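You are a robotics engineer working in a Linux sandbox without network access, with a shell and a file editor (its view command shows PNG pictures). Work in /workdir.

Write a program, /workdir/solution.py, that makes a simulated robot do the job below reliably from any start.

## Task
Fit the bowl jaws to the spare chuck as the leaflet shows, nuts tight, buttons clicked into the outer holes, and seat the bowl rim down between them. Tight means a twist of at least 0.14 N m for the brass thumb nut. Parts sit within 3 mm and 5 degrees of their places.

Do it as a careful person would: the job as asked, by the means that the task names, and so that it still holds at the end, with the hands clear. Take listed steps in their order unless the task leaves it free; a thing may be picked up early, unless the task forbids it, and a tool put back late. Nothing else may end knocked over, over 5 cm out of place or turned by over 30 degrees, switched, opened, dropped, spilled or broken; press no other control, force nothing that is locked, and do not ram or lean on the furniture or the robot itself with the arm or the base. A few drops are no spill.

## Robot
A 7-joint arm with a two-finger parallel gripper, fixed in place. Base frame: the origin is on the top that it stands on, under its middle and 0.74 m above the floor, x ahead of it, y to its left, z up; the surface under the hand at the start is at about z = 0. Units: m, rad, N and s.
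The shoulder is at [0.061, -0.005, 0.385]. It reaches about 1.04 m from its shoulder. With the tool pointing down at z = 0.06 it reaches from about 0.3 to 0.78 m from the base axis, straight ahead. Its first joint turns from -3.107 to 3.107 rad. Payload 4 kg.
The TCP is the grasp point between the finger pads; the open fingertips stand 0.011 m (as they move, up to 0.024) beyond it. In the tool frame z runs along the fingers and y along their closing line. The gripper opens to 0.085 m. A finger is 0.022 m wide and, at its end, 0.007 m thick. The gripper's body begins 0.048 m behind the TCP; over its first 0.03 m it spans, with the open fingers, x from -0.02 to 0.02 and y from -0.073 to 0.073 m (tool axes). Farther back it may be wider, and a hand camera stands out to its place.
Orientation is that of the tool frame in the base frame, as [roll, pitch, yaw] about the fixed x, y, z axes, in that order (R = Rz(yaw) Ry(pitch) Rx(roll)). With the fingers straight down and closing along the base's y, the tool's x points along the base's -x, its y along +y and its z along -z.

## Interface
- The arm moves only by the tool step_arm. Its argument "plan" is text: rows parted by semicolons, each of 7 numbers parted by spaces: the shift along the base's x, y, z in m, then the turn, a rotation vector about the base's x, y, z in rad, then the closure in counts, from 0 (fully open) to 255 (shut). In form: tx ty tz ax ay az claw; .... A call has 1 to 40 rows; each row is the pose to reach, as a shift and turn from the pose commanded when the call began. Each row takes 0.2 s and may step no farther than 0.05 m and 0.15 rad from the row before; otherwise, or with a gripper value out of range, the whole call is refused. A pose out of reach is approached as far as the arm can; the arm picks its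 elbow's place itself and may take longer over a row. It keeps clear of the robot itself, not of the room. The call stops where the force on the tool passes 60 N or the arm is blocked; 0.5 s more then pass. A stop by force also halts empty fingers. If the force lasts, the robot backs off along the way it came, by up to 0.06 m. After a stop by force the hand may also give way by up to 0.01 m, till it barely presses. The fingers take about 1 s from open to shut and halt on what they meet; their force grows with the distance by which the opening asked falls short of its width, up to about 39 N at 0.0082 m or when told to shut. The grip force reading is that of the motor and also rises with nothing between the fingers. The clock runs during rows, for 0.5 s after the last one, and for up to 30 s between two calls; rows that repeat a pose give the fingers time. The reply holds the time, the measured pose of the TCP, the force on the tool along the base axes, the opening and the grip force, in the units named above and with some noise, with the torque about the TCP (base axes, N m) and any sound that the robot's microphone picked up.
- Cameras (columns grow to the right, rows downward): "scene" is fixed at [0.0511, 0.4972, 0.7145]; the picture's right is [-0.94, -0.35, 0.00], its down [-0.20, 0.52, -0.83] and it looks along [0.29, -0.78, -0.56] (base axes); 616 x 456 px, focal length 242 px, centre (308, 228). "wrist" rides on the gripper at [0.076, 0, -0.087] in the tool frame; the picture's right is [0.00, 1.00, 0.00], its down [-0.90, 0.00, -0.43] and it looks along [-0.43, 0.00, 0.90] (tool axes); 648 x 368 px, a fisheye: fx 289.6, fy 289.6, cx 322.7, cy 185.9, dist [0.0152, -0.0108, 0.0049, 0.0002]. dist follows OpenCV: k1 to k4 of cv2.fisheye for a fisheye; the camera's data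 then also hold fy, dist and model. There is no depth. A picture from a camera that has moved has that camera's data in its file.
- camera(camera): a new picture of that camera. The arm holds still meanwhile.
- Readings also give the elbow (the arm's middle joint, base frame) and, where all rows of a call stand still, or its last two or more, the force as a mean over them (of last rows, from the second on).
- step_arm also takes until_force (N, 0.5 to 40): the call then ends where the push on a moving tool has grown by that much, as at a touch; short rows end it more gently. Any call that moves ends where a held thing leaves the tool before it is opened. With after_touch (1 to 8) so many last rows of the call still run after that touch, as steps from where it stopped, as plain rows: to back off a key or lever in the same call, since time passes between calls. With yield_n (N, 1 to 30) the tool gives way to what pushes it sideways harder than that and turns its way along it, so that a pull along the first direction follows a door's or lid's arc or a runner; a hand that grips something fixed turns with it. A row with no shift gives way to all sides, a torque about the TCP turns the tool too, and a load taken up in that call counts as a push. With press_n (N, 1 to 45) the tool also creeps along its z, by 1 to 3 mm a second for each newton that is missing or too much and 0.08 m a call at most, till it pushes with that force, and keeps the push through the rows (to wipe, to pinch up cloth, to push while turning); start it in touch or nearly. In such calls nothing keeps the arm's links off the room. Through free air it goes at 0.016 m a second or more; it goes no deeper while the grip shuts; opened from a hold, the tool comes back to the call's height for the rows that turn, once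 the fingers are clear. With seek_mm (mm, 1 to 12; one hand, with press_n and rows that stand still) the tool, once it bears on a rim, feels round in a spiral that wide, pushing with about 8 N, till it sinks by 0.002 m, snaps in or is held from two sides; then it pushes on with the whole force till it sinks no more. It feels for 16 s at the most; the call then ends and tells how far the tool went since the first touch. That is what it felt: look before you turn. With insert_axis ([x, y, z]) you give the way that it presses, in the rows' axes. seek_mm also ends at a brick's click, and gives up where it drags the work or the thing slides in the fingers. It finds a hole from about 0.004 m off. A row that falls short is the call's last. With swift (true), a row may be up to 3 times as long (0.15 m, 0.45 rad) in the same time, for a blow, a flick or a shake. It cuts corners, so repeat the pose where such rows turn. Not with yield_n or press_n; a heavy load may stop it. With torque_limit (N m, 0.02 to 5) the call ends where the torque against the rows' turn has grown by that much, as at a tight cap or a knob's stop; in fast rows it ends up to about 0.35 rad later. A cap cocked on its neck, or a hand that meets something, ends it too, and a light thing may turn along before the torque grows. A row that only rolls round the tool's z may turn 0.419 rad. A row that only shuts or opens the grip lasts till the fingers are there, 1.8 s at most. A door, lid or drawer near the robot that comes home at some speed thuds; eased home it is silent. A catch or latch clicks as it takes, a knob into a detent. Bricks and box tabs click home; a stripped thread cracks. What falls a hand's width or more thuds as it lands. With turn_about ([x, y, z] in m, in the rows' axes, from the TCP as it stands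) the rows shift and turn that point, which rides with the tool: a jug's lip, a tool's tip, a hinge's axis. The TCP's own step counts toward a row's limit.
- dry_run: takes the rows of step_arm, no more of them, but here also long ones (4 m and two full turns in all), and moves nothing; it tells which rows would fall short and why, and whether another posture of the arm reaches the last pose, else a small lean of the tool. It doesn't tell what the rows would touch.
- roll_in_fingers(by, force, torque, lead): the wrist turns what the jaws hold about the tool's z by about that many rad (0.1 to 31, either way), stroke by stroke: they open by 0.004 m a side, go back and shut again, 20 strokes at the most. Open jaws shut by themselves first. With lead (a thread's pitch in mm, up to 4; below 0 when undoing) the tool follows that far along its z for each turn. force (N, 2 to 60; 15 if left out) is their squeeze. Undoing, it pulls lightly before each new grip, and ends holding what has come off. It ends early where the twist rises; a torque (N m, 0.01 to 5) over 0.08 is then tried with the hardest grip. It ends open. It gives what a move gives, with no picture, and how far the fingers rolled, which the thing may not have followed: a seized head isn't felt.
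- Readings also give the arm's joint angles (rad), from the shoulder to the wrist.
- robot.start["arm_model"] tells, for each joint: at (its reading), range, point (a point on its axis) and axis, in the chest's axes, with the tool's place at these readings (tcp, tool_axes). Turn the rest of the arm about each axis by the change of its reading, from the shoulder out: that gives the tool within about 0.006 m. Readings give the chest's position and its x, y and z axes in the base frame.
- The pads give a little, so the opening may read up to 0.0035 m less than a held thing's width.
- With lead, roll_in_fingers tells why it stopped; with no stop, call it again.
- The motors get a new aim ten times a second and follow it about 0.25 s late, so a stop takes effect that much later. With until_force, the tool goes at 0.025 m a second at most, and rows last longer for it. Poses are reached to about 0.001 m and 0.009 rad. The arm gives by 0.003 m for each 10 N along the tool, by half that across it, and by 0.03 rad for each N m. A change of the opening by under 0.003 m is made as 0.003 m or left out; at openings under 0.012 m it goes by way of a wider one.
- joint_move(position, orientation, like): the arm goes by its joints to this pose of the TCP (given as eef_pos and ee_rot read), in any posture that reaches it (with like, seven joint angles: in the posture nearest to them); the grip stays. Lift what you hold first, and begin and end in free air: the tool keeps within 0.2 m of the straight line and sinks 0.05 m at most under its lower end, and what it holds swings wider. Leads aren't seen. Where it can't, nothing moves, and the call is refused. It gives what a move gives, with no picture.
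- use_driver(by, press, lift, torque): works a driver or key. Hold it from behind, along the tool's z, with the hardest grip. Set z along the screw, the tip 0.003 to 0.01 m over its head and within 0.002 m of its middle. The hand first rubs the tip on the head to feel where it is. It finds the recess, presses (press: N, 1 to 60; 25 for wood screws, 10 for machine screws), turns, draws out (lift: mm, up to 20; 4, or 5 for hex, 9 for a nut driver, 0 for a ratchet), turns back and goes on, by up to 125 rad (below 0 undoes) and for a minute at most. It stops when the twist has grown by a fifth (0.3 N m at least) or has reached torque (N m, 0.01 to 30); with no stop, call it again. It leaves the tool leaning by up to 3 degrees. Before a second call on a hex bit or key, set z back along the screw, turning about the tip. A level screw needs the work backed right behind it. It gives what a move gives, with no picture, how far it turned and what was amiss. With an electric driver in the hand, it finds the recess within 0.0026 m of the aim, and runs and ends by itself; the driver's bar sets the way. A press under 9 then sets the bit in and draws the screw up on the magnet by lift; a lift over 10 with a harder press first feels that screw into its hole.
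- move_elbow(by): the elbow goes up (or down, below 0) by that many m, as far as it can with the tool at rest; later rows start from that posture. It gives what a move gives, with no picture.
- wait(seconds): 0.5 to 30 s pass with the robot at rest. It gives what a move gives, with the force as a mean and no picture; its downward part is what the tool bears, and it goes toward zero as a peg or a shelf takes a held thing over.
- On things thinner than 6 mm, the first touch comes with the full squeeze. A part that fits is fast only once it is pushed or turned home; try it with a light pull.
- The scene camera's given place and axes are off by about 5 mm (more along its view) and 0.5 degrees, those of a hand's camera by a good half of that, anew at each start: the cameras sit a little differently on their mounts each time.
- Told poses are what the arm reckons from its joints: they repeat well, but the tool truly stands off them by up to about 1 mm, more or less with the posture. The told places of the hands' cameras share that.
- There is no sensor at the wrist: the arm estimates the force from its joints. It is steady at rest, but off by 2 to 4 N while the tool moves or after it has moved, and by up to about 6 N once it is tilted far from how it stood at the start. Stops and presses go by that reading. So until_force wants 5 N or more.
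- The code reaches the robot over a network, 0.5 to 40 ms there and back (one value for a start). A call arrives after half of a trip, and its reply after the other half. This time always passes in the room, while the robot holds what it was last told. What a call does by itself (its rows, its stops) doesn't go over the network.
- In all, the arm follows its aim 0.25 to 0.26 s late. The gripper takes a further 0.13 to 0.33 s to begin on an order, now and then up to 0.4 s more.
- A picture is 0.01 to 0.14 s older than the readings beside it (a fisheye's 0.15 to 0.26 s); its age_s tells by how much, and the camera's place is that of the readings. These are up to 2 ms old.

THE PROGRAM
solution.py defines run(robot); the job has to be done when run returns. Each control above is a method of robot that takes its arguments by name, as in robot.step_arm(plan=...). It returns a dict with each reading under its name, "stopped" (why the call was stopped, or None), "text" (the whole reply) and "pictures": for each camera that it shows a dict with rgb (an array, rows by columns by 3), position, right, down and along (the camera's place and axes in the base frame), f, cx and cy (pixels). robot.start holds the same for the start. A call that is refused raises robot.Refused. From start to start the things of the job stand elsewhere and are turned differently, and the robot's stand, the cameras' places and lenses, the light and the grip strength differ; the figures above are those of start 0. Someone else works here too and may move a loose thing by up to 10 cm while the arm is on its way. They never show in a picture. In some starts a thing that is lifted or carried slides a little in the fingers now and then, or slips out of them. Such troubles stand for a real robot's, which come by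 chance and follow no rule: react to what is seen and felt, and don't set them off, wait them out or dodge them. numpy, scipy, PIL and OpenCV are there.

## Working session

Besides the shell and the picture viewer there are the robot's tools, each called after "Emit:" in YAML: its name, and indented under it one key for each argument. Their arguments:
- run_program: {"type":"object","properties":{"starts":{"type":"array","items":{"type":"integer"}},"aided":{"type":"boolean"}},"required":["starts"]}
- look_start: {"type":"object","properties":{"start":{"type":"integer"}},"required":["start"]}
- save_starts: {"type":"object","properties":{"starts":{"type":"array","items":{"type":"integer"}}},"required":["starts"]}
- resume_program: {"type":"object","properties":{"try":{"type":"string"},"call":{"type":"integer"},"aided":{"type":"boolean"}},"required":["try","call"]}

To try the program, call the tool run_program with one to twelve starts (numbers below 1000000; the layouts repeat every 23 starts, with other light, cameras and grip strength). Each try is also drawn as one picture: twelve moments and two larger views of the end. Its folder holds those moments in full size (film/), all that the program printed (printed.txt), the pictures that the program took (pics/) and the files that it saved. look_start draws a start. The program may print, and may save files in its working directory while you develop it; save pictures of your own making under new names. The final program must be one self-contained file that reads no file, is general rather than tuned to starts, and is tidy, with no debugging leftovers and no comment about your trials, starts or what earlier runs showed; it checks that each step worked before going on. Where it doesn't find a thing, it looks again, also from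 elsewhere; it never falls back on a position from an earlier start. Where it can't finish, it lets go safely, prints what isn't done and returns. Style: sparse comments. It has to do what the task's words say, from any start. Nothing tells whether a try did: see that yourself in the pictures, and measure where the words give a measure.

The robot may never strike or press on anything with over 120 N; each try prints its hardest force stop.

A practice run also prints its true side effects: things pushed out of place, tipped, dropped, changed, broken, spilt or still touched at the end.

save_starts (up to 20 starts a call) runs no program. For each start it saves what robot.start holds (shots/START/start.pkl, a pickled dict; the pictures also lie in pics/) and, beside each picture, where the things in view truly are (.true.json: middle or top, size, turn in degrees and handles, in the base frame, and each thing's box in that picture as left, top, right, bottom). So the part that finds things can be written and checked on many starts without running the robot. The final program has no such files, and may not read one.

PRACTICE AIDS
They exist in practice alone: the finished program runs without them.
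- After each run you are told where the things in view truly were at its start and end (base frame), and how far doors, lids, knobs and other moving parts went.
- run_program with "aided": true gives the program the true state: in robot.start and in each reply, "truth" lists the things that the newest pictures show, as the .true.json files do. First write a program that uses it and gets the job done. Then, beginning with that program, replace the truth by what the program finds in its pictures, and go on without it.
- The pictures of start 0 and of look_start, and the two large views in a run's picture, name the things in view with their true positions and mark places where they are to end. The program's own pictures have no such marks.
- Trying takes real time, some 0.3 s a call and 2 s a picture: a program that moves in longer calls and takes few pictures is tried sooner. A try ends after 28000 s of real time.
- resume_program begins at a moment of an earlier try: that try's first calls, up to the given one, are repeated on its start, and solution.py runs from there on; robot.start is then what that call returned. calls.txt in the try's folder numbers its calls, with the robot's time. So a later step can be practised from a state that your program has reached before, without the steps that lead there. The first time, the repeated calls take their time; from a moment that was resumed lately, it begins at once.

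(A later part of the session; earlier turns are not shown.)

```bash
cd /workdir/dev; cat src/d_shapes.py src/e_find.py
```

```text
CIRCLE = ring(0, 1, 48, 0)[:, :3]
HOLES = np.array([STUD_R * Y, PIN_R * Y] + [r * toward(math.pi / 2 + s * math.pi / 8)
                                            for r in (INNER_R, OUTER_R) for s in (-1, 1)])
PLATE_CORNERS = np.array([[-0.0533, 0.0552, 0], [-0.0163, PLATE_IN, 0], [0.0163, PLATE_IN, 0], [0.0533, 0.0552, 0]])
PLATE_EDGE = np.vstack([stroke(a, b, n, 0) for a, b, n in zip(PLATE_CORNERS, PLATE_CORNERS[1:], (24, 16, 24))]
                       + [ring(0, PLATE_OUT, 50, 0, (48 * DEG, 132 * DEG))])
PLATE_HOLES = np.vstack([ring(hole, HOLE_R, 20, LIGHTER) for hole in HOLES])
SLIDE_CORNERS = np.array([[-0.011, 0.018, SLIDE_Z], [0.011, 0.018, SLIDE_Z], [0.011, 0.058, SLIDE_Z],
                          [-0.011, 0.058, SLIDE_Z]])
SLIDE_EDGES = [np.vstack([stroke(c[i], c[(i + 1) % 4], (12, 24)[i % 2], LIGHTER) for i in range(4)])
               for c in (SLIDE_CORNERS @ yawed(k * math.pi / 2).T for k in range(4))]
BOWL_PROFILE = np.array([(BOWL_R, -BOWL_H), (BOWL_R, -0.050), (0.0542, -0.042), (0.0511, -0.033), (0.0449, -0.024),
                         (0.0365, -0.016), (FOOT_R, -FOOT_H)])
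# The leaflet's origin is the middle of its lower edge; y points to its back.
SHEET = np.array([[-0.21, 0, 0.006], [0.21, 0, 0.006], [0.21, 0.149, 0.265], [-0.21, 0.149, 0.265]])


def polygon(corners, n, polarity):
    return np.vstack([stroke(a, b, n, polarity) for a, b in zip(corners, np.roll(corners, -1, 0))])


def rectangle(half, z):
    return np.array([[-1, -1, 0], [1, -1, 0], [1, 1, 0], [-1, 1, 0]]) * [*half, 0] + z * Z


def board_shape(half):
    edges = polygon(rectangle(half, BOARD_Z), 30, DARKER)
    return lambda eye: edges


def leaflet_shape(eye):
    return np.vstack([stroke(SHEET[i], SHEET[(i + 1) % 4], 30, DARKER) for i in (3, 0, 1)])


def plate_shape(eye):
    return np.vstack([PLATE_HOLES, PLATE_EDGE[~facing(PLATE_EDGE, eye)]])


def deck_shape(eye):
    """What stays to be seen of a plate on the chuck."""
    return np.vstack([PLATE_HOLES[40:], PLATE_EDGE[64:][~facing(PLATE_EDGE[64:], eye)]])


def chuck_shape(eye, slides=range(4)):
    parts = [outline(SLIDE_EDGES[k], eye, SLIDE_Z - FACE_Z) for k in slides]
    return np.vstack([ring(FACE_Z * Z, 0.0119, 40, LIGHTER)] + parts)


def turned_outline(profile, eye, n):
    """The silhouette of a convex turned body with these (radius, height) rings."""
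    points = np.vstack([r * CIRCLE + z * Z for r, z in profile])
    ahead = unit(points.mean(0) - eye)
    u = unit(cross(ahead, X + 0.3 * Y))
    flat = (points - eye) @ np.c_[u, cross(ahead, u)] / ((points - eye) @ ahead)[:, None]
    hull = cv2.convexHull(flat.astype(np.float32), returnPoints=False)[:, 0]
    hull = np.r_[hull, hull[0]]
    run = np.r_[0, np.cumsum(np.linalg.norm(np.diff(flat[hull], axis=0), axis=1))]
    at = np.arange(n) / n * run[-1]
    places = np.stack([np.interp(at, run, points[hull, k]) for k in range(3)], 1)
    along = unit(np.roll(places, -1, 0) - np.roll(places, 1, 0))
    outward = unit(cross(along, places - eye))
    outward *= np.sign(np.sum(outward * (places - points.mean(0)), 1))[:, None]
    return np.c_[places, outward, along, np.zeros(n)]


def knob_shape(head, stub, bore, eye):
    """The edges of a turned head with a stub under it, from any side."""
    radius, face = head[0] if eye[2] > 0 else head[-1]
    rim = ring(face * Z, radius, 26, 0)
    rows = [turned_outline(head, eye, 60), rim[facing(rim, eye)]]
    if bore and abs(unit(eye)[2]) > 0.3:
        rows.append(ring((0 if eye[2] > 0 else stub[1]) * Z, bore, 20, 0))
    if unit(eye)[2] < 0.35:
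        radius, under = head[-1]
        edge = turned_outline([(stub[0], under), stub], eye, 30)
        ray = eye - edge[:, :3]
        crossing = edge[:, :3] + ray * np.maximum((under - edge[:, 2:3]) / ray[:, 2:], 0)
        rows.append(edge[(ray[:, 2] < 0) | (np.linalg.norm(crossing[:, :2], axis=1) > radius)])
    return np.vstack(rows)


def bowl_shape(eye):
    return np.vstack([ring(0, FOOT_R, 40, 0), turned_outline(BOWL_PROFILE, eye, 90)])


def turned_hull(profile, n=8):
    return np.vstack([ring(z * Z, r / math.cos(math.pi / n), n, 0)[:, :3] for r, z in profile])


def round_holds(radius):
    return [(np.zeros(3), a * DEG, 2 * radius) for a in range(0, 360, 15)]


class Kind:
    """A kind of part as it lies in one way. Its origin is in its top, `heights` above the surface.

    `holds` are the (middle, heading, width) of the ways to pinch it, `depths` how far down the fingers may go."""

    def __init__(self, name, count, shape, hull, heights, holds, depths, play):
        self.name, self.count, self.shape, self.hull, self.heights = name, count, shape, hull, heights
        self.holds, self.depths, self.play = holds, np.array(depths) * MM, play
        self.middle, self.height = holds[0][0], heights[0]
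        self.centre = self.middle - self.height / 2 * Z
        self.radius = max(apart(p, self.middle) for p in hull)
        self.upright, self.lies, self.headings, self.tumbles = self, [self], [0], []

    def topple(self, height, centre, holds, tumbles):
        """Adds the lie that is a quarter turn farther from upright.

        `tumbles` are the (heading, extent) of the sides over which it can be turned back."""
        pose = Pose(-centre * Z, turn(-len(self.lies) * math.pi / 2 * Y)) @ Pose(-self.centre)
        lie = Kind(self.name, self.count, functools.partial(placed, self.shape, pose), pose(self.hull), [height],
                   holds, [height / MM - 1.5, height / MM - 3.5], self.play)
        lie.upright, lie.centre, lie.tumbles = self, -centre * Z, tumbles
        lie.headings = np.arange(0, 360, 20 if len(self.lies) == 1 else 360) * DEG
        self.lies.append(lie)


def knob(name, count, head, stub, bore, heights, width, depths):
    """A nut or a button: upright, on its side, and upside down."""
    radius, length, middle = width / 2, -stub[1], -head[-1][1] / 2
    hull = turned_hull([(radius, 0), head[-1], stub])
    kind = Kind(name, count, functools.partial(knob_shape, head, stub, bore), hull, heights, round_holds(radius),
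                depths, 0.0115)
    kind.centre = -middle * Z
    holds = [(np.zeros(3), a, width) for a in (0, math.pi)]
    holds += [((length / 2 - middle) * X, a, length) for a in (-math.pi / 2, math.pi / 2)]
    kind.topple(width, radius, holds, [(0, length - middle - 2 * MM)])
    kind.topple(length, length - middle, kind.holds, [(a, radius + 2 * MM) for _, a, _ in kind.holds])
    return kind


PLATE_RIM = np.vstack([PLATE_CORNERS, PLATE_EDGE[[12, 52, 68, 78, 89, 99, 109], :3], PLATE_MID])
PLATE = Kind('jaw plate', 4, plate_shape, np.vstack([PLATE_RIM, PLATE_RIM - PLATE_T * Z]), [PLATE_T],
             [(PLATE_MID, a, PLATE_OUT - PLATE_IN) for a in (0, math.pi)], (8.5, 7, 5.5, 4.5), 0.010)
NUT = knob('thumb nut', 4, [(NUT_R, 0), (NUT_R, -HEAD_H)], (BOSS_R, -NUT_H), BORE_R, [NUT_H], 0.0208, (11, 9, 6))
BUTTON = knob('button', 8, [(CROWN_R, 0), (BUTTON_R, -CROWN_H), (BUTTON_R, -BUTTON_H)], (STEM_R, -BUTTON_H - STEM_H), 0,
              [BUTTON_H, BUTTON_H + STEM_H], 2 * BUTTON_R, (12.5, 10))
BOWL = Kind('bowl', 1, bowl_shape, turned_hull([*BOWL_PROFILE[::2], (FOOT_R, 0)], 12), [BOWL_H],
            round_holds(FOOT_R), (9, 7), 0.016)
BOWL.centre = -0.04 * Z
KINDS = (PLATE, NUT, BUTTON, BOWL)
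# A plate looks the same upside down, but buttons do not click into it.
OVERTURNED = copy.copy(PLATE)
PLATE.lies.append(OVERTURNED)


class Part:
    def __init__(self, kind, pose):
        self.kind, self.pose = kind, pose
        self.middle, self.centre = pose(kind.middle), pose(kind.centre)
        self.solid = solid(pose(kind.hull))


def solid(points):
    """The planes that bound these points."""
    return np.unique(ConvexHull(points).equations.round(6), axis=0)


SLIDING = [0.005, 0.005, 0, 0, 0, 0]
LEVEL = [0.008, 0.008, 0, 0, 0, 0.15]
FREE = [0.008, 0.008, 0.008, 0.15, 0.15, 0.15]


def below(view):
    """The middle of what a view shows of the table."""
    return view.on_level(view.centre - [0, 30], 0.0)


def find_chuck(view):
    """The bare chuck, by its cross of dark slides."""
    def regions(x, y):
        r, across = np.hypot(x, y), np.minimum(np.abs(x), np.abs(y))
        return ((across < 0.01) & (r > 0.019) & (r < 0.056)) | (r < 0.01), (across > 0.014) & (r < 0.043)

    plan = Plan([view], below(view), 0.55, 2.5 * MM, SLIDE_Z)
    for guess in plan.search(-plan.shade, regions, 0.06, np.arange(0, 90, 7.5) * DEG, 0.3, 0.6, 5):
        fit = Fit([view], chuck_shape, guess.shifted(-SLIDE_Z * Z), [0.008] * 3 + [0, 0, 0.15], (4, 3, 2, 1.5, 1.5))
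        if fit.holds(0.65, 180) and abs(fit.pose.p[2]) < 0.025:
            ray = unit(fit.pose(SLIDE_Z * Z) - view.eye.p)
            return Pose(fit.pose.p - ray * fit.pose.p[2] / ray[2], fit.pose.R)
    return None


def wooden_patches(views, centre, reach, half, most):
    def regions(x, y):
        out = np.maximum(np.abs(x) - half[0], np.abs(y) - half[1])
        return (out > -0.025) & (out < -0.004), (out > 0.004) & (out < 0.025)

    plan = Plan(views, centre, reach + 0.21, 5 * MM, BOARD_Z)
    wood = np.clip(plan.yellow - np.median(plan.yellow[plan.seen]), -0.1, 0.35)
    guesses = plan.search(wood, regions, 0.21, np.arange(0, 180, 4) * DEG, 0.1, 0.3, 6, 0.4)
    return [Pose(at_height(guess.p, 0), guess.R) for guess in guesses if apart(guess.p, centre) < reach][:most]


def fit_board(views, near, chuck):
    """The size and pose of the board near this place; its x points away from the chuck."""
    found = []
    for half in (JAW_BOARD, BUTTON_BOARD):
        for guess in wooden_patches(views, near, 0.12, half, 1):
            R = max((guess.R @ yawed(k * math.pi / 2) for k in range(4)), key=lambda R: R[:, 0] @ (guess.p - chuck.p))
            fit = Fit(views, board_shape(half), Pose(guess.p, R), LEVEL, (10, 7, 5, 3, 2, 1.5))
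            found.append((fit.match, half, fit.pose))
    match, half, pose = max(found, key=lambda f: f[0], default=(0, None, None))
    return (half, pose) if match > 0.45 else None


def find_leaflet(views, chuck, row):
    """The leaflet, by its white lower edge; `row` is the heading of the line of boards."""
    def regions(x, y):
        within = (np.abs(x) < 0.205) & (y > 0.003) & (y < 0.016)
        return within, (np.abs(x) < 0.24) & (y > -0.016) & (y < 0.016) & ((y < -0.003) | (np.abs(x) > 0.215))

    plan = Plan(views, chuck.p, 0.55, 4 * MM, 0)
    angles = [row + side + d * DEG for side in (0, math.pi) for d in range(-20, 21, 2)]
    guesses = plan.search(plan.shade - 1.5 * plan.yellow, regions, 0.25, angles, 0.3, 0.4, 4, 0.4)
    fits = [Fit(views, leaflet_shape, guess, [0.02, 0.01, 0, 0, 0, 0.1], (14, 10, 6, 3, 2, 1.5))
            for guess in guesses if guess.inv()(chuck.p)[1] < 0]
    return max(fits, key=lambda f: f.match * f.count, default=None)


def dark_spots(view, centre, half, z):
    plan = Plan([view], centre, half, 0.8 * MM, z)
    shade = np.where(plan.seen, plan.shade, -6).astype(np.float32)
    shade = cv2.GaussianBlur(shade, (0, 0), 1.0)
    depth = cv2.morphologyEx(shade, cv2.MORPH_BLACKHAT, cv2.getStructuringElement(cv2.MORPH_ELLIPSE, (17, 17)))
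    depth = np.minimum(depth, 1.5)
    score = cv2.GaussianBlur(depth, (0, 0), 2.5) - cv2.GaussianBlur(depth, (0, 0), 5)
    return np.array([plan.places[c] for c in plan.peaks(score * plan.seen, 0.07, 3 * MM, 250)]).reshape(-1, 3)


def hole_patterns(spots):
    """Sets of spots that lie as a plate's holes do, in any oblique view. The best come first."""
    xy, found = spots[:, :2], []
    weights = np.c_[HOLES[:, :2], np.ones(6)] @ np.linalg.inv(np.c_[HOLES[[0, 4, 5], :2], np.ones(3)])
    unskew = np.linalg.inv(HOLES[4:, :2] - HOLES[0, :2])
    for i, stud in enumerate(xy):
        near = np.nonzero(np.linalg.norm(xy - stud, axis=1) < 0.056)[0]
        if len(near) < 5:
            continue
        pairs = np.array([p for p in itertools.permutations(near, 2) if i not in p])
        trios = np.concatenate([np.tile(stud, (len(pairs), 1, 1)), xy[pairs]], 1)
        skew = unskew @ (trios[:, 1:] - stud)
        scale = np.linalg.svd(skew, compute_uv=False)
        sane = (np.linalg.det(skew) > 0) & (scale[:, 1] > 0.4) & (scale[:, 0] > 0.75) & (scale[:, 0] < 1.5)
        gaps = np.linalg.norm((weights @ trios[sane])[:, :, None] - xy[near], axis=3)
        for gap in gaps:
            hit = gap.min(1) < 2.6 * MM
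            if hit.sum() >= 5:
                found.append((np.minimum(gap.min(1), 4 * MM).sum(), near[gap.argmin(1)], hit))
    return [(index, hit) for _, index, hit in sorted(found, key=lambda f: f[0])]


def plate_poses(view, places, hit):
    """The poses of a plate whose holes are seen toward these places."""
    rays = unit(places[hit] - view.eye.p)
    ahead = unit(rays.mean(0))
    frame = Pose(view.eye.p, np.array([unit(cross(Y, ahead)), cross(ahead, unit(cross(Y, ahead))), ahead]).T)
    local = rays @ frame.R
    _, turns, shifts, _ = cv2.solvePnPGeneric(HOLES[hit], local[:, :2] / local[:, 2:], np.eye(3), None,
                                              flags=cv2.SOLVEPNP_IPPE)
    return [frame @ Pose(t.ravel(), turn(r)) for r, t in zip(turns, shifts) if np.all(np.isfinite(r))]


def laid_flat(view, plate, z):
    middle = view.on_level(view.project(plate(PLATE_MID)), z)
    tips = view.on_level(view.project(plate(PLATE_CORNERS[[0, 3]])), z)
    R = yawed(heading(tips[1] - tips[0]))
    return Pose(middle - R @ PLATE_MID, R)


def find_plates(view, centre, half, z):
    """The poses of the plates that this view shows at about this height, flat or leaning."""
    spots = dark_spots(view, centre, half, z)
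    found, used = [], set()
    for index, hit in hole_patterns(spots)[:40]:
        if used & set(index[hit]):
            continue
        poses = plate_poses(view, spots[index], hit)
        tries = [Fit([view], plate_shape, p, [0.01, 0.01, 0.01, 0.2, 0.2, 0.2], (3, 3, 2, 1.5, 1.5))
                 for p in poses if p.R[2, 2] > 0.5 and abs(p(PLATE_MID)[2] - z) < 0.05]
        fit = max(tries, key=lambda f: f.match, default=None)
        if fit and fit.holds(0.7, 130):
            found.append(fit.pose)
            used |= set(index[hit])
    return found


def on_deck(plate, fitted):
    """Tells whether a plate is seen level with fitted ones that it overlaps: their holes have been taken for its."""
    middle = plate(PLATE_MID)
    return plate.tilt < 6 * DEG and abs(middle[2] - DECK_Z) < 5 * MM and near_any(middle, fitted, 0.05)


def blobs(plan, image, radius, floor):
    """The middles of the places where a disc of this radius stands out in the image, and by how much."""
    n = int((radius + 0.012) / plan.cell)
    r = np.hypot(*np.meshgrid(np.arange(-n, n + 1), np.arange(-n, n + 1))) * plan.cell
    inside, seen = plan.mean(image, r < 0.9 * radius)
    around, _ = plan.mean(image, (r > radius + 0.005) & (r < radius + 0.012))
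    score, found = (inside - around) * (seen > 0.7), []
    for cell in plan.peaks(score, floor, radius, 14):
        weight = np.clip(3 * (image - around[cell]) / score[cell] - 1.2, 0, 1) * plan.seen + 1e-6
        place = plan.places[cell]
        for _ in range(3):
            window = np.linalg.norm(plan.places - place, axis=2) < radius + 0.006
            place = np.average(plan.places[window], 0, weight[window])
        found.append((place, score[cell]))
    return found


def fit_round(views, kind, pose):
    return Fit(views, kind.shape, pose, SLIDING if len(kind.headings) == 1 else [0.005, 0.005, 0, 0, 0, 0.3])


def identify(views, room, lies, place):
    """The lie that best explains what the last view shows toward a place: its part and fit."""
    view, kind, best = views[-1], lies[0], (-1, None, None)
    away = unit(at_height(place - view.eye.p, 0))
    for lie in lies:
        for height, level in itertools.product(lie.heights, (DECK_Z, BOARD_Z, 0.0)):
            top = view.on_level(view.project(place), level + height + lie.centre[2]) - lie.centre
            if best[0] > 0.93 or all(room.floor(top + 3 * MM * d) != level for d in (X, -X, Y, -Y)):
                continue
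            for angle, shift in itertools.product(lie.headings, [0] if len(lie.headings) > 1 else [0, -2 * MM, 2 * MM]):
                fit = fit_round(views, lie, Pose(top + shift * away, yawed(angle)))
                score = fit.match - 0.03 * (lie is not kind or height > kind.height) - 0.5 * (fit.count < 45)
                if score > best[0]:
                    best = (score, Part(lie, fit.pose), fit)
    return best[1:]


def find_parts(view, room, kind, centre, half):
    """The parts of one kind that this view shows near a place."""
    parts = []
    if kind is PLATE:
        poses = find_plates(view, centre, half, BOARD_Z + PLATE_T)
        if apart(centre, room.chuck.p) < half:
            fitted = [part.middle for part in room.parts(PLATE, True)]
            poses += [pose for pose in find_plates(view, room.chuck.p, 0.12, STUD_Z) if not on_deck(pose, fitted)
                      and all(norm(pose(PLATE_MID) - other(PLATE_MID)) > 0.01 for other in poses)]
        for known in room.parts(PLATE):
            same = [pose for pose in poses if apart(pose(PLATE_MID), known.middle) < 0.01]
            poses = [pose for pose in poses if pose not in same]
            if not same and apart(known.middle, centre) < half:
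                fit = Fit([view], plate_shape, known.pose, FREE, (3, 2, 1.5, 1.5))
                same = [fit.pose] * fit.holds(0.75, 130)
            parts += [Part(known.kind, room.rested(view, pose)) for pose in same[:1]]
        new = [Part(PLATE, room.rested(view, pose)) for pose in poses]
        return new + [part for part in parts if all(norm(part.middle - other.middle) > 0.01 for other in new)]
    for part in room.parts(kind):
        fit = fit_round([view], part.kind, part.pose)
        if apart(part.middle, centre) < half and fit.holds(0.75, 45):
            parts.append(Part(part.kind, fit.pose))
    cell, level = 3 * MM if kind is BOWL else 1.2 * MM, BOARD_Z + kind.height + kind.centre[2]
    plan, radius = Plan([view], centre, half + kind.radius, cell, level), 0.95 * kind.radius
    if kind is NUT:
        spots = blobs(plan, np.maximum(plan.yellow - np.abs(plan.red), 0), radius, 0.12)
        spots += [(place, 0) for place, _ in blobs(plan, plan.shade, radius, 0.3)[:4]]
    else:
        spots = blobs(plan, plan.red, radius, 0.7 if kind is BUTTON else 0.45)
    others = room.parts(kind, True) + (room.parts(NUT) + room.parts(NUT, True) if kind is BUTTON else [])
    for place, score in spots:
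        ray = unit(place - view.eye.p)
        if all(norm(cross(ray, p.centre - view.eye.p)) > 1.1 * kind.radius for p in parts + others):
            part, fit = identify([view], room, kind.lies if score > 0.4 else [kind], place)
            if part and fit.holds(0.78 - 0.35 * min(score, 0.95), 45):
                parts.append(part)
    return parts
```

```bash
cd /workdir/dev; cat src/f_room.py src/g_plan.py
```

```text
def box(low, high):
    return np.array(list(itertools.product(*zip(low, high))), float)


@functools.lru_cache(maxsize=64)
def hand_points(gap):
    """Spheres (place and radius) that cover the fingers and the hand, in the tool's frame."""
    h, t = gap / 2, tip_length(gap)
    pad = np.array([(0, 0), (3.5, 0), (7, 0), (0, 6), (8.5, 6), (0, 13), (11, 13), (0, 23), (14, 23), (0, 36),
                    (14, 36)]) * MM
    ledge = np.array([(11.7, 5.4), (13.5, 10), (14, 16)]) * MM
    link = np.array([(8, 44), (24, 44), (28, 60)]) * MM
    points = [[x * MM, s * (h + y), t - z, 0] for s in (-1, 1) for x in (-11, -5.5, 0, 5.5, 11) for y, z in pad]
    points += [[x * MM, s * (h + y), t - z, 0] for s in (-1, 1) for x in (-6.5, 0, 6.5) for y, z in ledge]
    points += [[x, s * (h + y), t - z, 0.008] for s in (-1, 1) for x in (-0.013, 0.013) for y, z in link]
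    points += [[0, s * y, -0.075, 0.024] for s in (-1, 1) for y in (0.02, 0.05)]
    points += [[0, 0, z, 0.046] for z in (-0.115, -0.16, -0.21, -0.26)] + [[-0.04, 0, -0.1, 0.024]]
    points += [[0.082, 0, -0.098, 0.024]] + [[0.057, y, -0.148, 0.026] for y in (-0.03, 0, 0.03)]
    return np.array(points)


class Room:
    """What stands on the bench, as convex solids."""

    def __init__(self, kin):
        self.kin = kin
        self.chuck = self.leaflet = None
        self.boards, self.pegs = {}, []
        self.loose, self.fitted = [], []
        self.bumps, self.unproven = [], []
        foot = at_height(kin.shoulder, 0)
        self.stand = [np.array([[0, 0, 1.0, 0]]), solid(foot + box((-0.16, -0.13, 0.05), (0.075, 0.225, 0.1))),
                      solid(foot + turned_hull([(0.055, 0), (0.06, 0.43)]))]
        self.rebuild()

    def rebuild(self):
        boards = self.boards
        self.fixed = self.stand + [solid(pose(box((-x, -y, 0), (x, y, BOARD_Z)))) for (x, y), pose in boards.items()]
        self.fixed += [solid(boards[JAW_BOARD](p + box((-0.003, -0.003, 0), (0.003, 0.003, 0.007)))) for p in self.pegs]
        if self.leaflet:
            self.fixed.append(solid(self.leaflet(np.vstack([SHEET, box((-0.21, 0, 0), (0.21, 0.195, 0.006))]))))
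        if self.chuck:
            self.fixed += [solid(self.chuck(turned_hull(profile, 12))) for profile in
                           ([(0.07, 0), (0.07, 0.02)], [(0.059, 0), (0.059, SLIDE_Z)])]
            self.fixed += [solid(self.seat(k)(hole + box((-0.003, -0.003, -PLATE_T), (0.003, 0.003, top))))
                           for k in range(4) for hole, top in zip(HOLES, (STUD_Z - DECK_Z, 0))]

    def seat(self, k):
        return self.chuck @ Pose(DECK_Z * Z, yawed(k * math.pi / 2))

    def parts(self, kind, fitted=False):
        return [part for part in (self.fitted if fitted else self.loose) if part.kind.upright is kind]

    def unfitted(self, kind):
        return kind.count - len(self.parts(kind, True))

    def missing(self, kind):
        return len(self.parts(kind)) < self.unfitted(kind)

    def drop(self, part):
        self.loose = [other for other in self.loose if other is not part]

    def bumped(self, pose):
        """How often the fingers have met something unforeseen on their way to a grip like this."""
        return sum(apart(pose.p, b.p) < 0.012 and abs(pose.R[:, 1] @ b.R[:, 1]) > 0.93 for b in self.bumps)

    def floor(self, p):
        """The height of the surface at this place."""
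        if self.chuck and apart(p, self.chuck.p) < PLATE_OUT and len(self.parts(PLATE, True)) == 4:
            return DECK_Z
        on_board = any(np.all(np.abs(pose.inv()(p)[:2]) < half) for half, pose in self.boards.items())
        return BOARD_Z if on_board else 0.0

    def rested(self, view, plate):
        """A plate's pose, made exact where it lies flat."""
        level = PLATE_T + (BOARD_Z if plate(PLATE_MID)[2] > PLATE_T + BOARD_Z / 2 else 0)
        if plate.tilt < 7 * DEG and abs(plate(PLATE_MID)[2] - level) < 0.006:
            fit = Fit([view], plate_shape, laid_flat(view, plate, level), LEVEL, (2, 1.5, 1.5))
            if fit.match > Fit([view], plate_shape, plate, FREE, (1.5,)).match - 0.1:
                return fit.pose
        return plate

    def gaps(self, without=None):
        """A function that tells how far each of some spheres is from everything but one part."""
        solids = self.fixed + [part.solid for part in self.loose + self.fitted if part is not without]
        planes, starts = np.vstack(solids), np.cumsum([0] + [len(s) for s in solids[:-1]])

        def distances(pose, spheres):
            outside = np.maximum.reduceat(pose(spheres[:, :3]) @ planes[:, :3].T + planes[:, 3], starts, axis=1)
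            return outside.min(1) - spheres[:, 3]
        return distances

    def gauge(self, without=None):
        distances = self.gaps(without)
        return lambda pose, spheres: float(distances(pose, spheres).min())

    def forearm(self, q):
        """The tool's pose at these joint angles, and spheres round the forearm in its frame."""
        pose, joints, _ = self.kin.forward(q)
        return pose, np.c_[pose.inv()(np.linspace(joints[3], joints[5], 6)), np.full(6, 0.06)]

    def true_boards(self, view):
        """Follows a board that has been shifted a little."""
        for half, pose in self.boards.items():
            still = Fit([view], board_shape(half), pose, [MM / 3, MM / 3, 0, 0, 0, 0.002], (1.5,))
            moved = Fit([view], board_shape(half), pose, [0.004, 0.004, 0, 0, 0, 0.03], (10, 7, 5, 3, 2, 1.5))
            note('board %.2f %.2f %d' % (still.match, moved.match, moved.count), (moved.pose.p - pose.p)[:2] * 1000)
            if moved.holds(max(still.match + 0.15, 0.55), 50):
                self.boards[half] = moved.pose
                self.rebuild()

    def assembly_shape(self, eye, plate=deck_shape):
        """The edges of the chuck and of the plates on it, in the chuck's frame."""
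        plates = [self.chuck.inv() @ part.pose for part in self.parts(PLATE, True)]
        bare = [k for k in range(4) if all(abs(wrap(heading(p.R[:, 0]) - k * math.pi / 2)) > 0.5 for p in plates)]
        return np.vstack([placed(plate, p, eye) for p in plates] + ([chuck_shape(eye, bare)] if bare else []))

    def knocked(self, view, far):
        """The best fit for a chuck that has been knocked round or aside."""
        shape, guesses = functools.partial(self.assembly_shape, plate=plate_shape), [self.chuck]
        if far:
            guesses += [Pose(self.chuck.p + [x, y, 0], yawed(a * DEG) @ self.chuck.R) for a in range(-44, 45, 8)
                        for x, y in itertools.product((-0.012, 0, 0.012), repeat=2)]
        return max((Fit([view], shape, guess, LEVEL, (12, 8, 5, 3, 2, 1.5)) for guess in guesses),
                   key=lambda fit: fit.match * (fit.count > 100))

    def true_chuck(self, view):
        """Corrects the chuck's place, and that of all on it. Gives the correction."""
        fit = Fit([view], self.assembly_shape, self.chuck, [0.002, 0.002, 0, 0, 0, 0], (4, 2.5, 1.5, 1.5))
        note('sight %.2f %d' % (fit.match, fit.count), (fit.pose.p - self.chuck.p)[:2] * 1000)
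        if fit.count > 100 and fit.match < 0.6:
            moved = self.knocked(view, fit.match < 0.4)
            note('knocked %.2f %d' % (moved.match, moved.count), (moved.pose.p - self.chuck.p)[:2] * 1000, turn_of(moved.pose.R @ self.chuck.R.T)[2] / DEG)
            if moved.holds(fit.match + 0.2, 100):
                fit = moved
        if not fit.holds(0.5, 40):
            return Pose((0, 0, 0))
        change = fit.pose @ self.chuck.inv()
        self.chuck, self.fitted = fit.pose, [Part(part.kind, change @ part.pose) for part in self.fitted]
        self.rebuild()
        return change

    def update(self, view, kind, found):
        """Takes in the parts that a view shows."""
        fitted, near = self.parts(kind, True), min(kind.radius * 1.6, 0.04)
        found = [part for part in found if all(norm(part.middle - other.middle) > 0.008 for other in fitted)]
        old = [part for part in self.parts(kind) if all(apart(part.middle, new.middle) > near for new in found)]
        old.sort(key=lambda part: view.sees(view.project(part.pose(part.kind.hull))).mean())
        self.loose = [part for part in self.loose if part.kind.upright is not kind]
        self.loose += (found + old)[:kind.count - len(fitted)]


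class Grip:
    """A way to hold a part: the tool's pose in the part's frame.

    A square grip serves to fit the part. With any other it is put down again, turned by `tumble` to the lie `after`."""

    def __init__(self, kind, hold, lean, depth, aside=0.0, across=0.0, over=None):
        middle, angle, self.width = hold
        self.opening = self.width + kind.play
        corner = -FINGER / 2 * np.clip(lean / (35 * DEG), -1, 1)
        R = hand_axes(angle, lean)
        anchor = middle - (depth - (FINGER / 2 - abs(corner)) * abs(math.sin(lean))) * Z
        self.tool = Pose(anchor - R @ [corner + aside, across, tip_length(self.width)], R)
        self.square = kind.upright is kind and (kind is not PLATE or abs(lean) < 23 * DEG)
        self.useful = self.square or over is not None
        self.after, self.tumble = kind, Pose((0, 0, 0))
        if over is not None:
            self.after = kind.upright.lies[kind.upright.lies.index(kind) - 1]
            self.tumble = Pose(self.after.centre, turn(math.pi / 2 * Y) @ yawed(-over)) @ Pose(-kind.centre)
        if over is not None and kind is OVERTURNED:
            # The plate is stood on a tip, leaning well past upright, and left to sink onto its other face.
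            tip = PLATE_CORNERS[0] * math.cos(over) * X - PLATE_T * Z
            self.tumble = (Pose(tip, turn((lean - 125 * DEG) * math.cos(over) * Y)) @ Pose(-tip)
                           @ Pose(kind.centre, turn(math.pi * Y)) @ Pose(-kind.centre))
        self.cost = (2 * abs(lean) + 2.5 * max(-lean, 0) + 150 * (kind.depths[0] - depth) + 300 * abs(aside)
                     + 200 * abs(across) + (0 if self.useful else 1 if kind is PLATE else 4))


def grips_of(kind):
    leans = np.arange(-30, 41 if kind.upright is kind is not PLATE else 66, 5) * DEG
    grips = [Grip(kind, *choice) for choice in itertools.product(kind.holds, leans, kind.depths)]
    if kind is PLATE:
        grips += [Grip(kind, *choice, across=across * MM) for across in (-2.5, 2.5)
                  for choice in itertools.product(kind.holds, leans[2:11:2], kind.depths[:3])]
    elif kind is OVERTURNED:
        grips += [Grip(kind, hold, lean, kind.depths[0], over=hold[1]) for hold in kind.holds for lean in leans[-3:]]
    else:
        grips += [Grip(kind, hold, 0, kind.depths[0], aside * MM) for hold in kind.holds for aside in (-7, -4, 4, 7)]
    for (way, extent), lean in itertools.product(kind.tumbles, np.array([-35, -30, 50, 55, 60, 65]) * DEG):
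        hold = ((extent - FINGER * math.cos(lean)) * toward(way), way + (lean < 0) * math.pi, kind.holds[0][2])
        grips += [Grip(kind, hold, lean, depth, over=way) for depth in kind.depths]
    return sorted(grips, key=lambda grip: grip.cost)


GRIPS = {lie: grips_of(lie) for kind in KINDS for lie in kind.lies}
BUMP = 10
UNDERSIDE = np.c_[PLATE_EDGE[::2, :3] - 0.85 * PLATE_T * Z, np.zeros(len(PLATE_EDGE[::2]))]
SURROUNDS = np.vstack([np.c_[r * CIRCLE + z * Z, np.zeros(len(CIRCLE))]
                       for r, z in ((0.04, -0.005), (0.055, -0.005), (0.07, -0.005), (0.04, 0.07), (0.07, 0.07))])
DRAG_SPOTS = np.array([(0, 52, 0), (0, 66, 0), (20, 56, 0), (-20, 56, 0), (0, 32, 0), (36, 56, 0), (-36, 56, 0)]) * MM
# Where a plate can be pushed round: the place on its rim, the way of the push and the sense of the turn.
PUSHES = [(np.array([s * x, y, 0]), unit([s * dx, dy, 0]), s * sense) for s in (-1, 1)
          for x, y, dx, dy, sense in ((0.044, 0.046, -1, 1, 1), (0.044, 0.063, -0.57, -0.82, -1))]


def cheapest(options):
    """What goes with the least cost among (cost, choice) pairs, or None."""
    return min(options, key=lambda option: option[0], default=(0, None))[1]


def way_out(part):
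    return part.pose.R[:, 2] if part.pose.tilt < 45 * DEG else Z


class Planner:
    """Chooses poses and paths that the arm can reach and that touch nothing."""

    def __init__(self, arm, room):
        self.arm, self.room, self.kin = arm, room, arm.kin

    def effort(self, pose, spheres, clearance, margin):
        """What it costs to go to a pose; None where it is out of reach or too tight."""
        if not self.kin.in_span(pose):
            return None
        room = clearance(pose, spheres)
        q = self.kin.posture(pose) if room > margin else None
        if q is None or clearance(*self.room.forearm(q)) < 0:
            return None
        return (0.05 * np.abs(q - self.arm.q).max() + 100 * max(2.5 * MM - room, 0)
                + max(abs(q[6]) - 2.4, 0) + abs(q[2]))

    def approachable(self, pose, way, spheres, clearance, margin):
        steps = [pose.shifted(way * d) for d in (0.008, 0.018, 0.035)]
        return (all(self.kin.in_span(p) and clearance(p, spheres) > margin for p in steps)
                and self.kin.posture(steps[-1]) is not None)

    def grip(self, part, margin=0.6 * MM, like=None, without=None):
        """The cost of the best grip for a loose part, and that grip. `like` is a tool pose to keep near."""
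        clearance, best = self.room.gauge(without or part), (math.inf, None)
        for grip in GRIPS[part.kind]:
            if grip.cost > best[0]:
                break
            pose = part.pose @ grip.tool
            cost = grip.cost + (2 * norm(turn_of(pose.R @ like.R.T)) if like and grip.square else 0)
            cost += BUMP * self.room.bumped(pose)
            if cost > best[0] or not self.kin.in_span(pose):
                continue
            wide = hand_points(grip.opening)
            effort = self.effort(pose, np.vstack([wide, hand_points(grip.width)]), clearance, margin)
            if effort is None or cost + effort > best[0]:
                continue
            if part.kind is PLATE and grip.square and self.seating(PLATE, grip, grip.tool.inv(), part) is None:
                effort += 1.0
            if cost + effort < best[0] and self.approachable(pose, way_out(part), wide, clearance, margin):
                best = (cost + effort, grip)
        return best

    def push(self, plate):
        """A push with shut fingers that turns a plate's length along the arm's reach: start, stroke and way out."""
        out, normal, options = toward(self.kin.azimuth(plate.middle)), plate.pose.R[:, 2], []
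        skew, far = heading(out) - heading(plate.pose.R[:, 0]), apart(plate.middle, self.kin.shoulder)
        beside, clear_of_all, spheres = self.room.gauge(plate), self.room.gauge(), hand_points(0.0)
        for (point, way, sense), side, lean in itertools.product(PUSHES, range(0, 360, 15), range(-20, 61, 10)):
            R, way = hand_axes(side * DEG, lean * DEG), plate.pose.R @ way
            overhang = -R[:, 2] @ way + 0.25 * abs(R[:, 1] @ way)
            if overhang > 0.6 or (far < 0.25 and way @ out < -0.3):
                continue
            tips = spheres[spheres[:, 3] == 0, :3] @ R.T
            lowest = np.min(tips @ normal)
            tips = tips[tips @ normal < lowest + 7 * MM]
            front = tips[tips @ way > np.max(tips @ way) - 2 * MM].mean(0)
            start = Pose(plate.pose(point) - front + normal * (front @ normal - lowest - 7 * MM) - 8 * MM * way, R)
            angle = (sense * skew) % math.pi
            stroke = way * (8 * MM + np.clip(angle / DEG, 12, 30) * MM)
            cost = self.effort(start, spheres, clear_of_all, MM)
            on_the_way = (self.effort(start.shifted(s * stroke), spheres, beside, MM) for s in (0.5, 1))
            if cost is None or None in on_the_way:
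                continue
            cost += angle + 1.5 * max(overhang, 0) + 0.5 * abs(lean * DEG) + 0.3 * (way @ out) * np.sign(far - 0.5)
            options += [(cost + n, (start, stroke, up)) for n, up in enumerate((way_out(plate), Z, -R[:, 2]))
                        if self.approachable(start, up, spheres, clear_of_all, MM)]
        return cheapest(options)

    def strokes(self, plate, vain):
        """Shifts that take a plate to where it can be gripped, or to where there is more room; the best first."""
        room, gaps, options = self.room, self.room.gaps(plate), []
        before, lie = np.minimum(gaps(plate.pose, UNDERSIDE), MM), yawed(heading(plate.pose.R[:, 0]))
        for way in map(toward, np.arange(0, 360, 15) * DEG):
            jam = 0
            for n in range(1, 21):
                stroke = n * 5 * MM * way
                jam = max(jam, np.max(before - gaps(plate.pose.shifted(stroke), UNDERSIDE)))
                if jam > 7 * MM:
                    break
                levels = {room.floor(plate.middle + stroke + 0.015 * d) for d in (X, -X, Y, -Y)}
                spot = at_height(plate.middle + stroke, min(levels) + PLATE_T)
                if n not in (4, 8, 14, 20) or len(levels) > 1 or spot[2] > plate.middle[2] + 0.012:
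                    continue
                there = Part(PLATE, Pose(spot, lie) @ Pose(-PLATE_MID))
                outside = np.maximum(np.abs(room.boards[JAW_BOARD].inv()(spot)[:2] + [0.2, 0]) - [0.34, 0.14], 0)
                cost = (0.1 * n + 400 * jam + 8 * np.mean(gaps(Pose(spot), SURROUNDS) < 0) + 30 * outside.sum()
                        + 30 * max(plate.middle[2] - spot[2] - 0.02, 0) + 3 * sum(unit(v) @ way > 0.8 for v in vain))
                options.append((cost, spot - plate.middle, there))
        ranked = []
        for cost, stroke, there in sorted(options, key=lambda option: option[0])[:40]:
            effort, grip = self.grip(there, 3 * MM, without=plate)
            clear = grip and grip.useful and gaps(there.pose, UNDERSIDE).min() > -2 * MM
            ranked.append((cost + (min(effort, 4) if clear else 5), stroke))
        return [stroke for _, stroke in sorted(ranked, key=lambda option: option[0])]

    def drag(self, plate, vain):
        """A stroke with shut fingers on a plate's top, and where it starts. `vain` are strokes that did not help."""
        clearance, spheres = self.room.gauge(plate), hand_points(0.0)
        starts = []
        for spot, side, lean in itertools.product(DRAG_SPOTS, range(0, 360, 30), (0, 15, 30, 45)):
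            R = hand_axes(side * DEG, lean * DEG)
            tips = spheres[spheres[:, 3] == 0, :3] @ R.T
            depth = tips @ plate.pose.R[:, 2]
            start = Pose(plate.pose(spot) - tips[depth < depth.min() + MM].mean(0), R)
            cost = self.effort(start, spheres, clearance, MM)
            if cost is not None and self.approachable(start, Z, spheres, clearance, MM):
                starts.append((cost + 1.5 * lean * DEG + 30 * apart(spot, DRAG_SPOTS[0]), start))
        starts.sort(key=lambda option: option[0])
        for stroke in self.strokes(plate, vain) if starts else ():
            for _, start in starts:
                level, sunk = at_height(stroke, 0), min(stroke[2], 0) * Z
                way = (start.shifted(s * level + t * sunk) for s in np.linspace(1, 0, 16) for t in (0, s))
                if (all(clearance(pose, spheres) > 0 for pose in way)
                        and self.effort(start.shifted(level + sunk), spheres, clearance, 0) is not None):
                    return start, level
        return None

    def seats(self, kind):
        """The places that are still free for this kind."""
        room = self.room
        if kind is PLATE:
            seats = [room.seat(k) for k in range(4)]
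        elif kind is NUT:
            seats = [Pose(room.seat(k)(HOLES[0] + NUT_H * Z)) for k in range(4)]
        elif kind is BUTTON:
            plates = room.parts(PLATE, True)
            plates = [plate for plate in plates if near_any(plate.middle, room.unproven, 0.01)] or plates
            seats = [Pose(plate.pose(hole + BUTTON_H * Z)) for plate in plates for hole in HOLES[4:]]
        else:
            seats = [Pose(room.chuck((DECK_Z + BOWL_H) * Z))]
        taken = room.parts(kind, True)
        return [seat for seat in seats if all(apart(seat(kind.middle), part.middle) > 0.01 for part in taken)]

    def seating(self, kind, grip, held, without=None):
        """The free seat that is best reached with a part held so."""
        clearance, spheres, options = self.room.gauge(without), hand_points(grip.opening), []
        for seat, angle in itertools.product(self.seats(kind), [0] if kind is PLATE else range(0, 360, 15)):
            place = seat @ Pose((0, 0, 0), yawed(angle * DEG))
            pose = place @ held.inv()
            cost = self.effort(pose, spheres, clearance, 0.3 * MM)
            if cost is not None and self.kin.posture(pose.shifted(0.05 * Z)) is not None:
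                options.append((cost + 0.3 * abs(wrap(heading(pose.R[:, 0]) - self.kin.azimuth(pose.p))), place))
        return cheapest(options)

    def parking(self, grip, held):
        """A free place on a board from which the held part can be taken further: the part there and the tool's pose."""
        kind, options = grip.after, []
        for half, board in self.room.boards.items():
            xs, ys = (np.arange(kind.radius + 0.005 - h, h - kind.radius - 0.005, 0.02) for h in half)
            for x, y, angle in itertools.product(xs, ys, range(0, 360, 20)):
                spot = board([x, y, BOARD_Z + kind.heights[-1]])
                place = Pose(spot, yawed(angle * DEG)) @ Pose(-kind.middle)
                pose = place @ grip.tumble @ held.inv()
                cost = (norm(pose.p - self.arm.pose.p) + 0.05 * norm(turn_of(pose.R @ self.arm.pose.R.T))
                        + 2 * max(abs(apart(spot, self.kin.shoulder) - 0.48) - 0.15, 0))
                options.append((cost, place, pose))
        clearance, spheres = self.room.gauge(), hand_points(grip.opening)
        body = np.array([(a + b) / 2 for a, b in itertools.combinations_with_replacement(kind.hull, 2)])
        body = np.c_[body[:, :2], np.tile([0.0125 - kind.heights[-1], 0.012], (len(body), 1))]
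        for _, place, pose in sorted(options, key=lambda option: option[0]):
            if (clearance(place, body) > 0 and self.effort(pose.shifted(6 * MM * Z), spheres, clearance, 0) is not None
                    and self.approachable(pose, Z, spheres, clearance, 0)):
                again = self.grip(Part(kind, place))[1]
                if again and again.useful:
                    return Part(kind, place), pose
        return None

    def vantage(self, point, distance):
        """A pose from which the camera looks down on a point."""
        clearance, spheres, options = self.room.gauge(), hand_points(FULL_GAP), []
        spot = self.arm.mount(unit([0, -0.12, 1]) * distance)
        end = spot + 0.05 * unit(self.arm.mount.p - spot)
        sight = np.c_[np.linspace(self.arm.mount.p, end, 10), np.full(10, 0.03)]
        for side, lean in itertools.product(np.arange(-4, 4) * math.pi / 4, np.arange(0, 1.3, 0.16)):
            R = hand_axes(self.kin.azimuth(point) + side, lean)
            pose = Pose(point - R @ spot, R)
            cost = self.effort(pose, spheres, clearance, 0.02)
            if cost is not None:
                hidden = max(-clearance(pose, sight), 0)
                options.append((cost + abs(lean - 0.32) + 0.03 * abs(side) + 30 * hidden, pose))
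        return cheapest(options)

    def spanned(self, pose):
        """This pose, drawn in or out till the arm spans it."""
        out = toward(self.kin.azimuth(pose.p)) * (-1 if self.kin.span(pose) > 0.5 else 1)
        poses = (pose.shifted(d * out) for d in np.arange(0, 0.25, 0.005))
        return next((p for p in poses if self.kin.in_span(p)), pose)

    def raised(self, pose, z):
        return pose if pose.p[2] >= z else self.spanned(Pose(at_height(pose.p, z), pose.R))

    def waypoint(self, goal):
        """A high and easy pose on the way to a goal."""
        side = self.kin.azimuth((self.arm.pose.p + goal.p) / 2)
        return Pose(at_height(self.kin.shoulder, 0.28) + 0.45 * toward(side), hand_axes(side))

    def route(self, goal, spheres):
        """The stops of the lowest clear way to a goal, by the joints."""
        clearance, best = self.room.gauge(), (-math.inf, None)
        start = self.arm.pose
        need = min(0.015, clearance(start, spheres) - MM, clearance(goal, spheres) - MM)
        for z in (0, 0.1, 0.13, 0.16, 0.19, 0.23, 0.28, 0.34):
            stops = [self.raised(p, z) for p in (start, goal) if p.p[2] < z] + [goal]
            postures = [self.arm.q] + [self.kin.posture(p) for p in stops]
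            if any(q is None for q in postures):
                continue
            least = math.inf
            for a, b in zip(postures, postures[1:]):
                for q in np.linspace(a, b, 2 + int(np.abs(b - a).max() / 0.025))[1:]:
                    pose, forearm = self.room.forearm(q)
                    least = min(least, clearance(pose, np.vstack([spheres, forearm])))
                    if least < min(need, best[0]):
                        break
            if least >= need:
                return stops
            best = max(best, (least, stops), key=lambda option: option[0])
        return best[1] if best[0] > 0.002 else None
```

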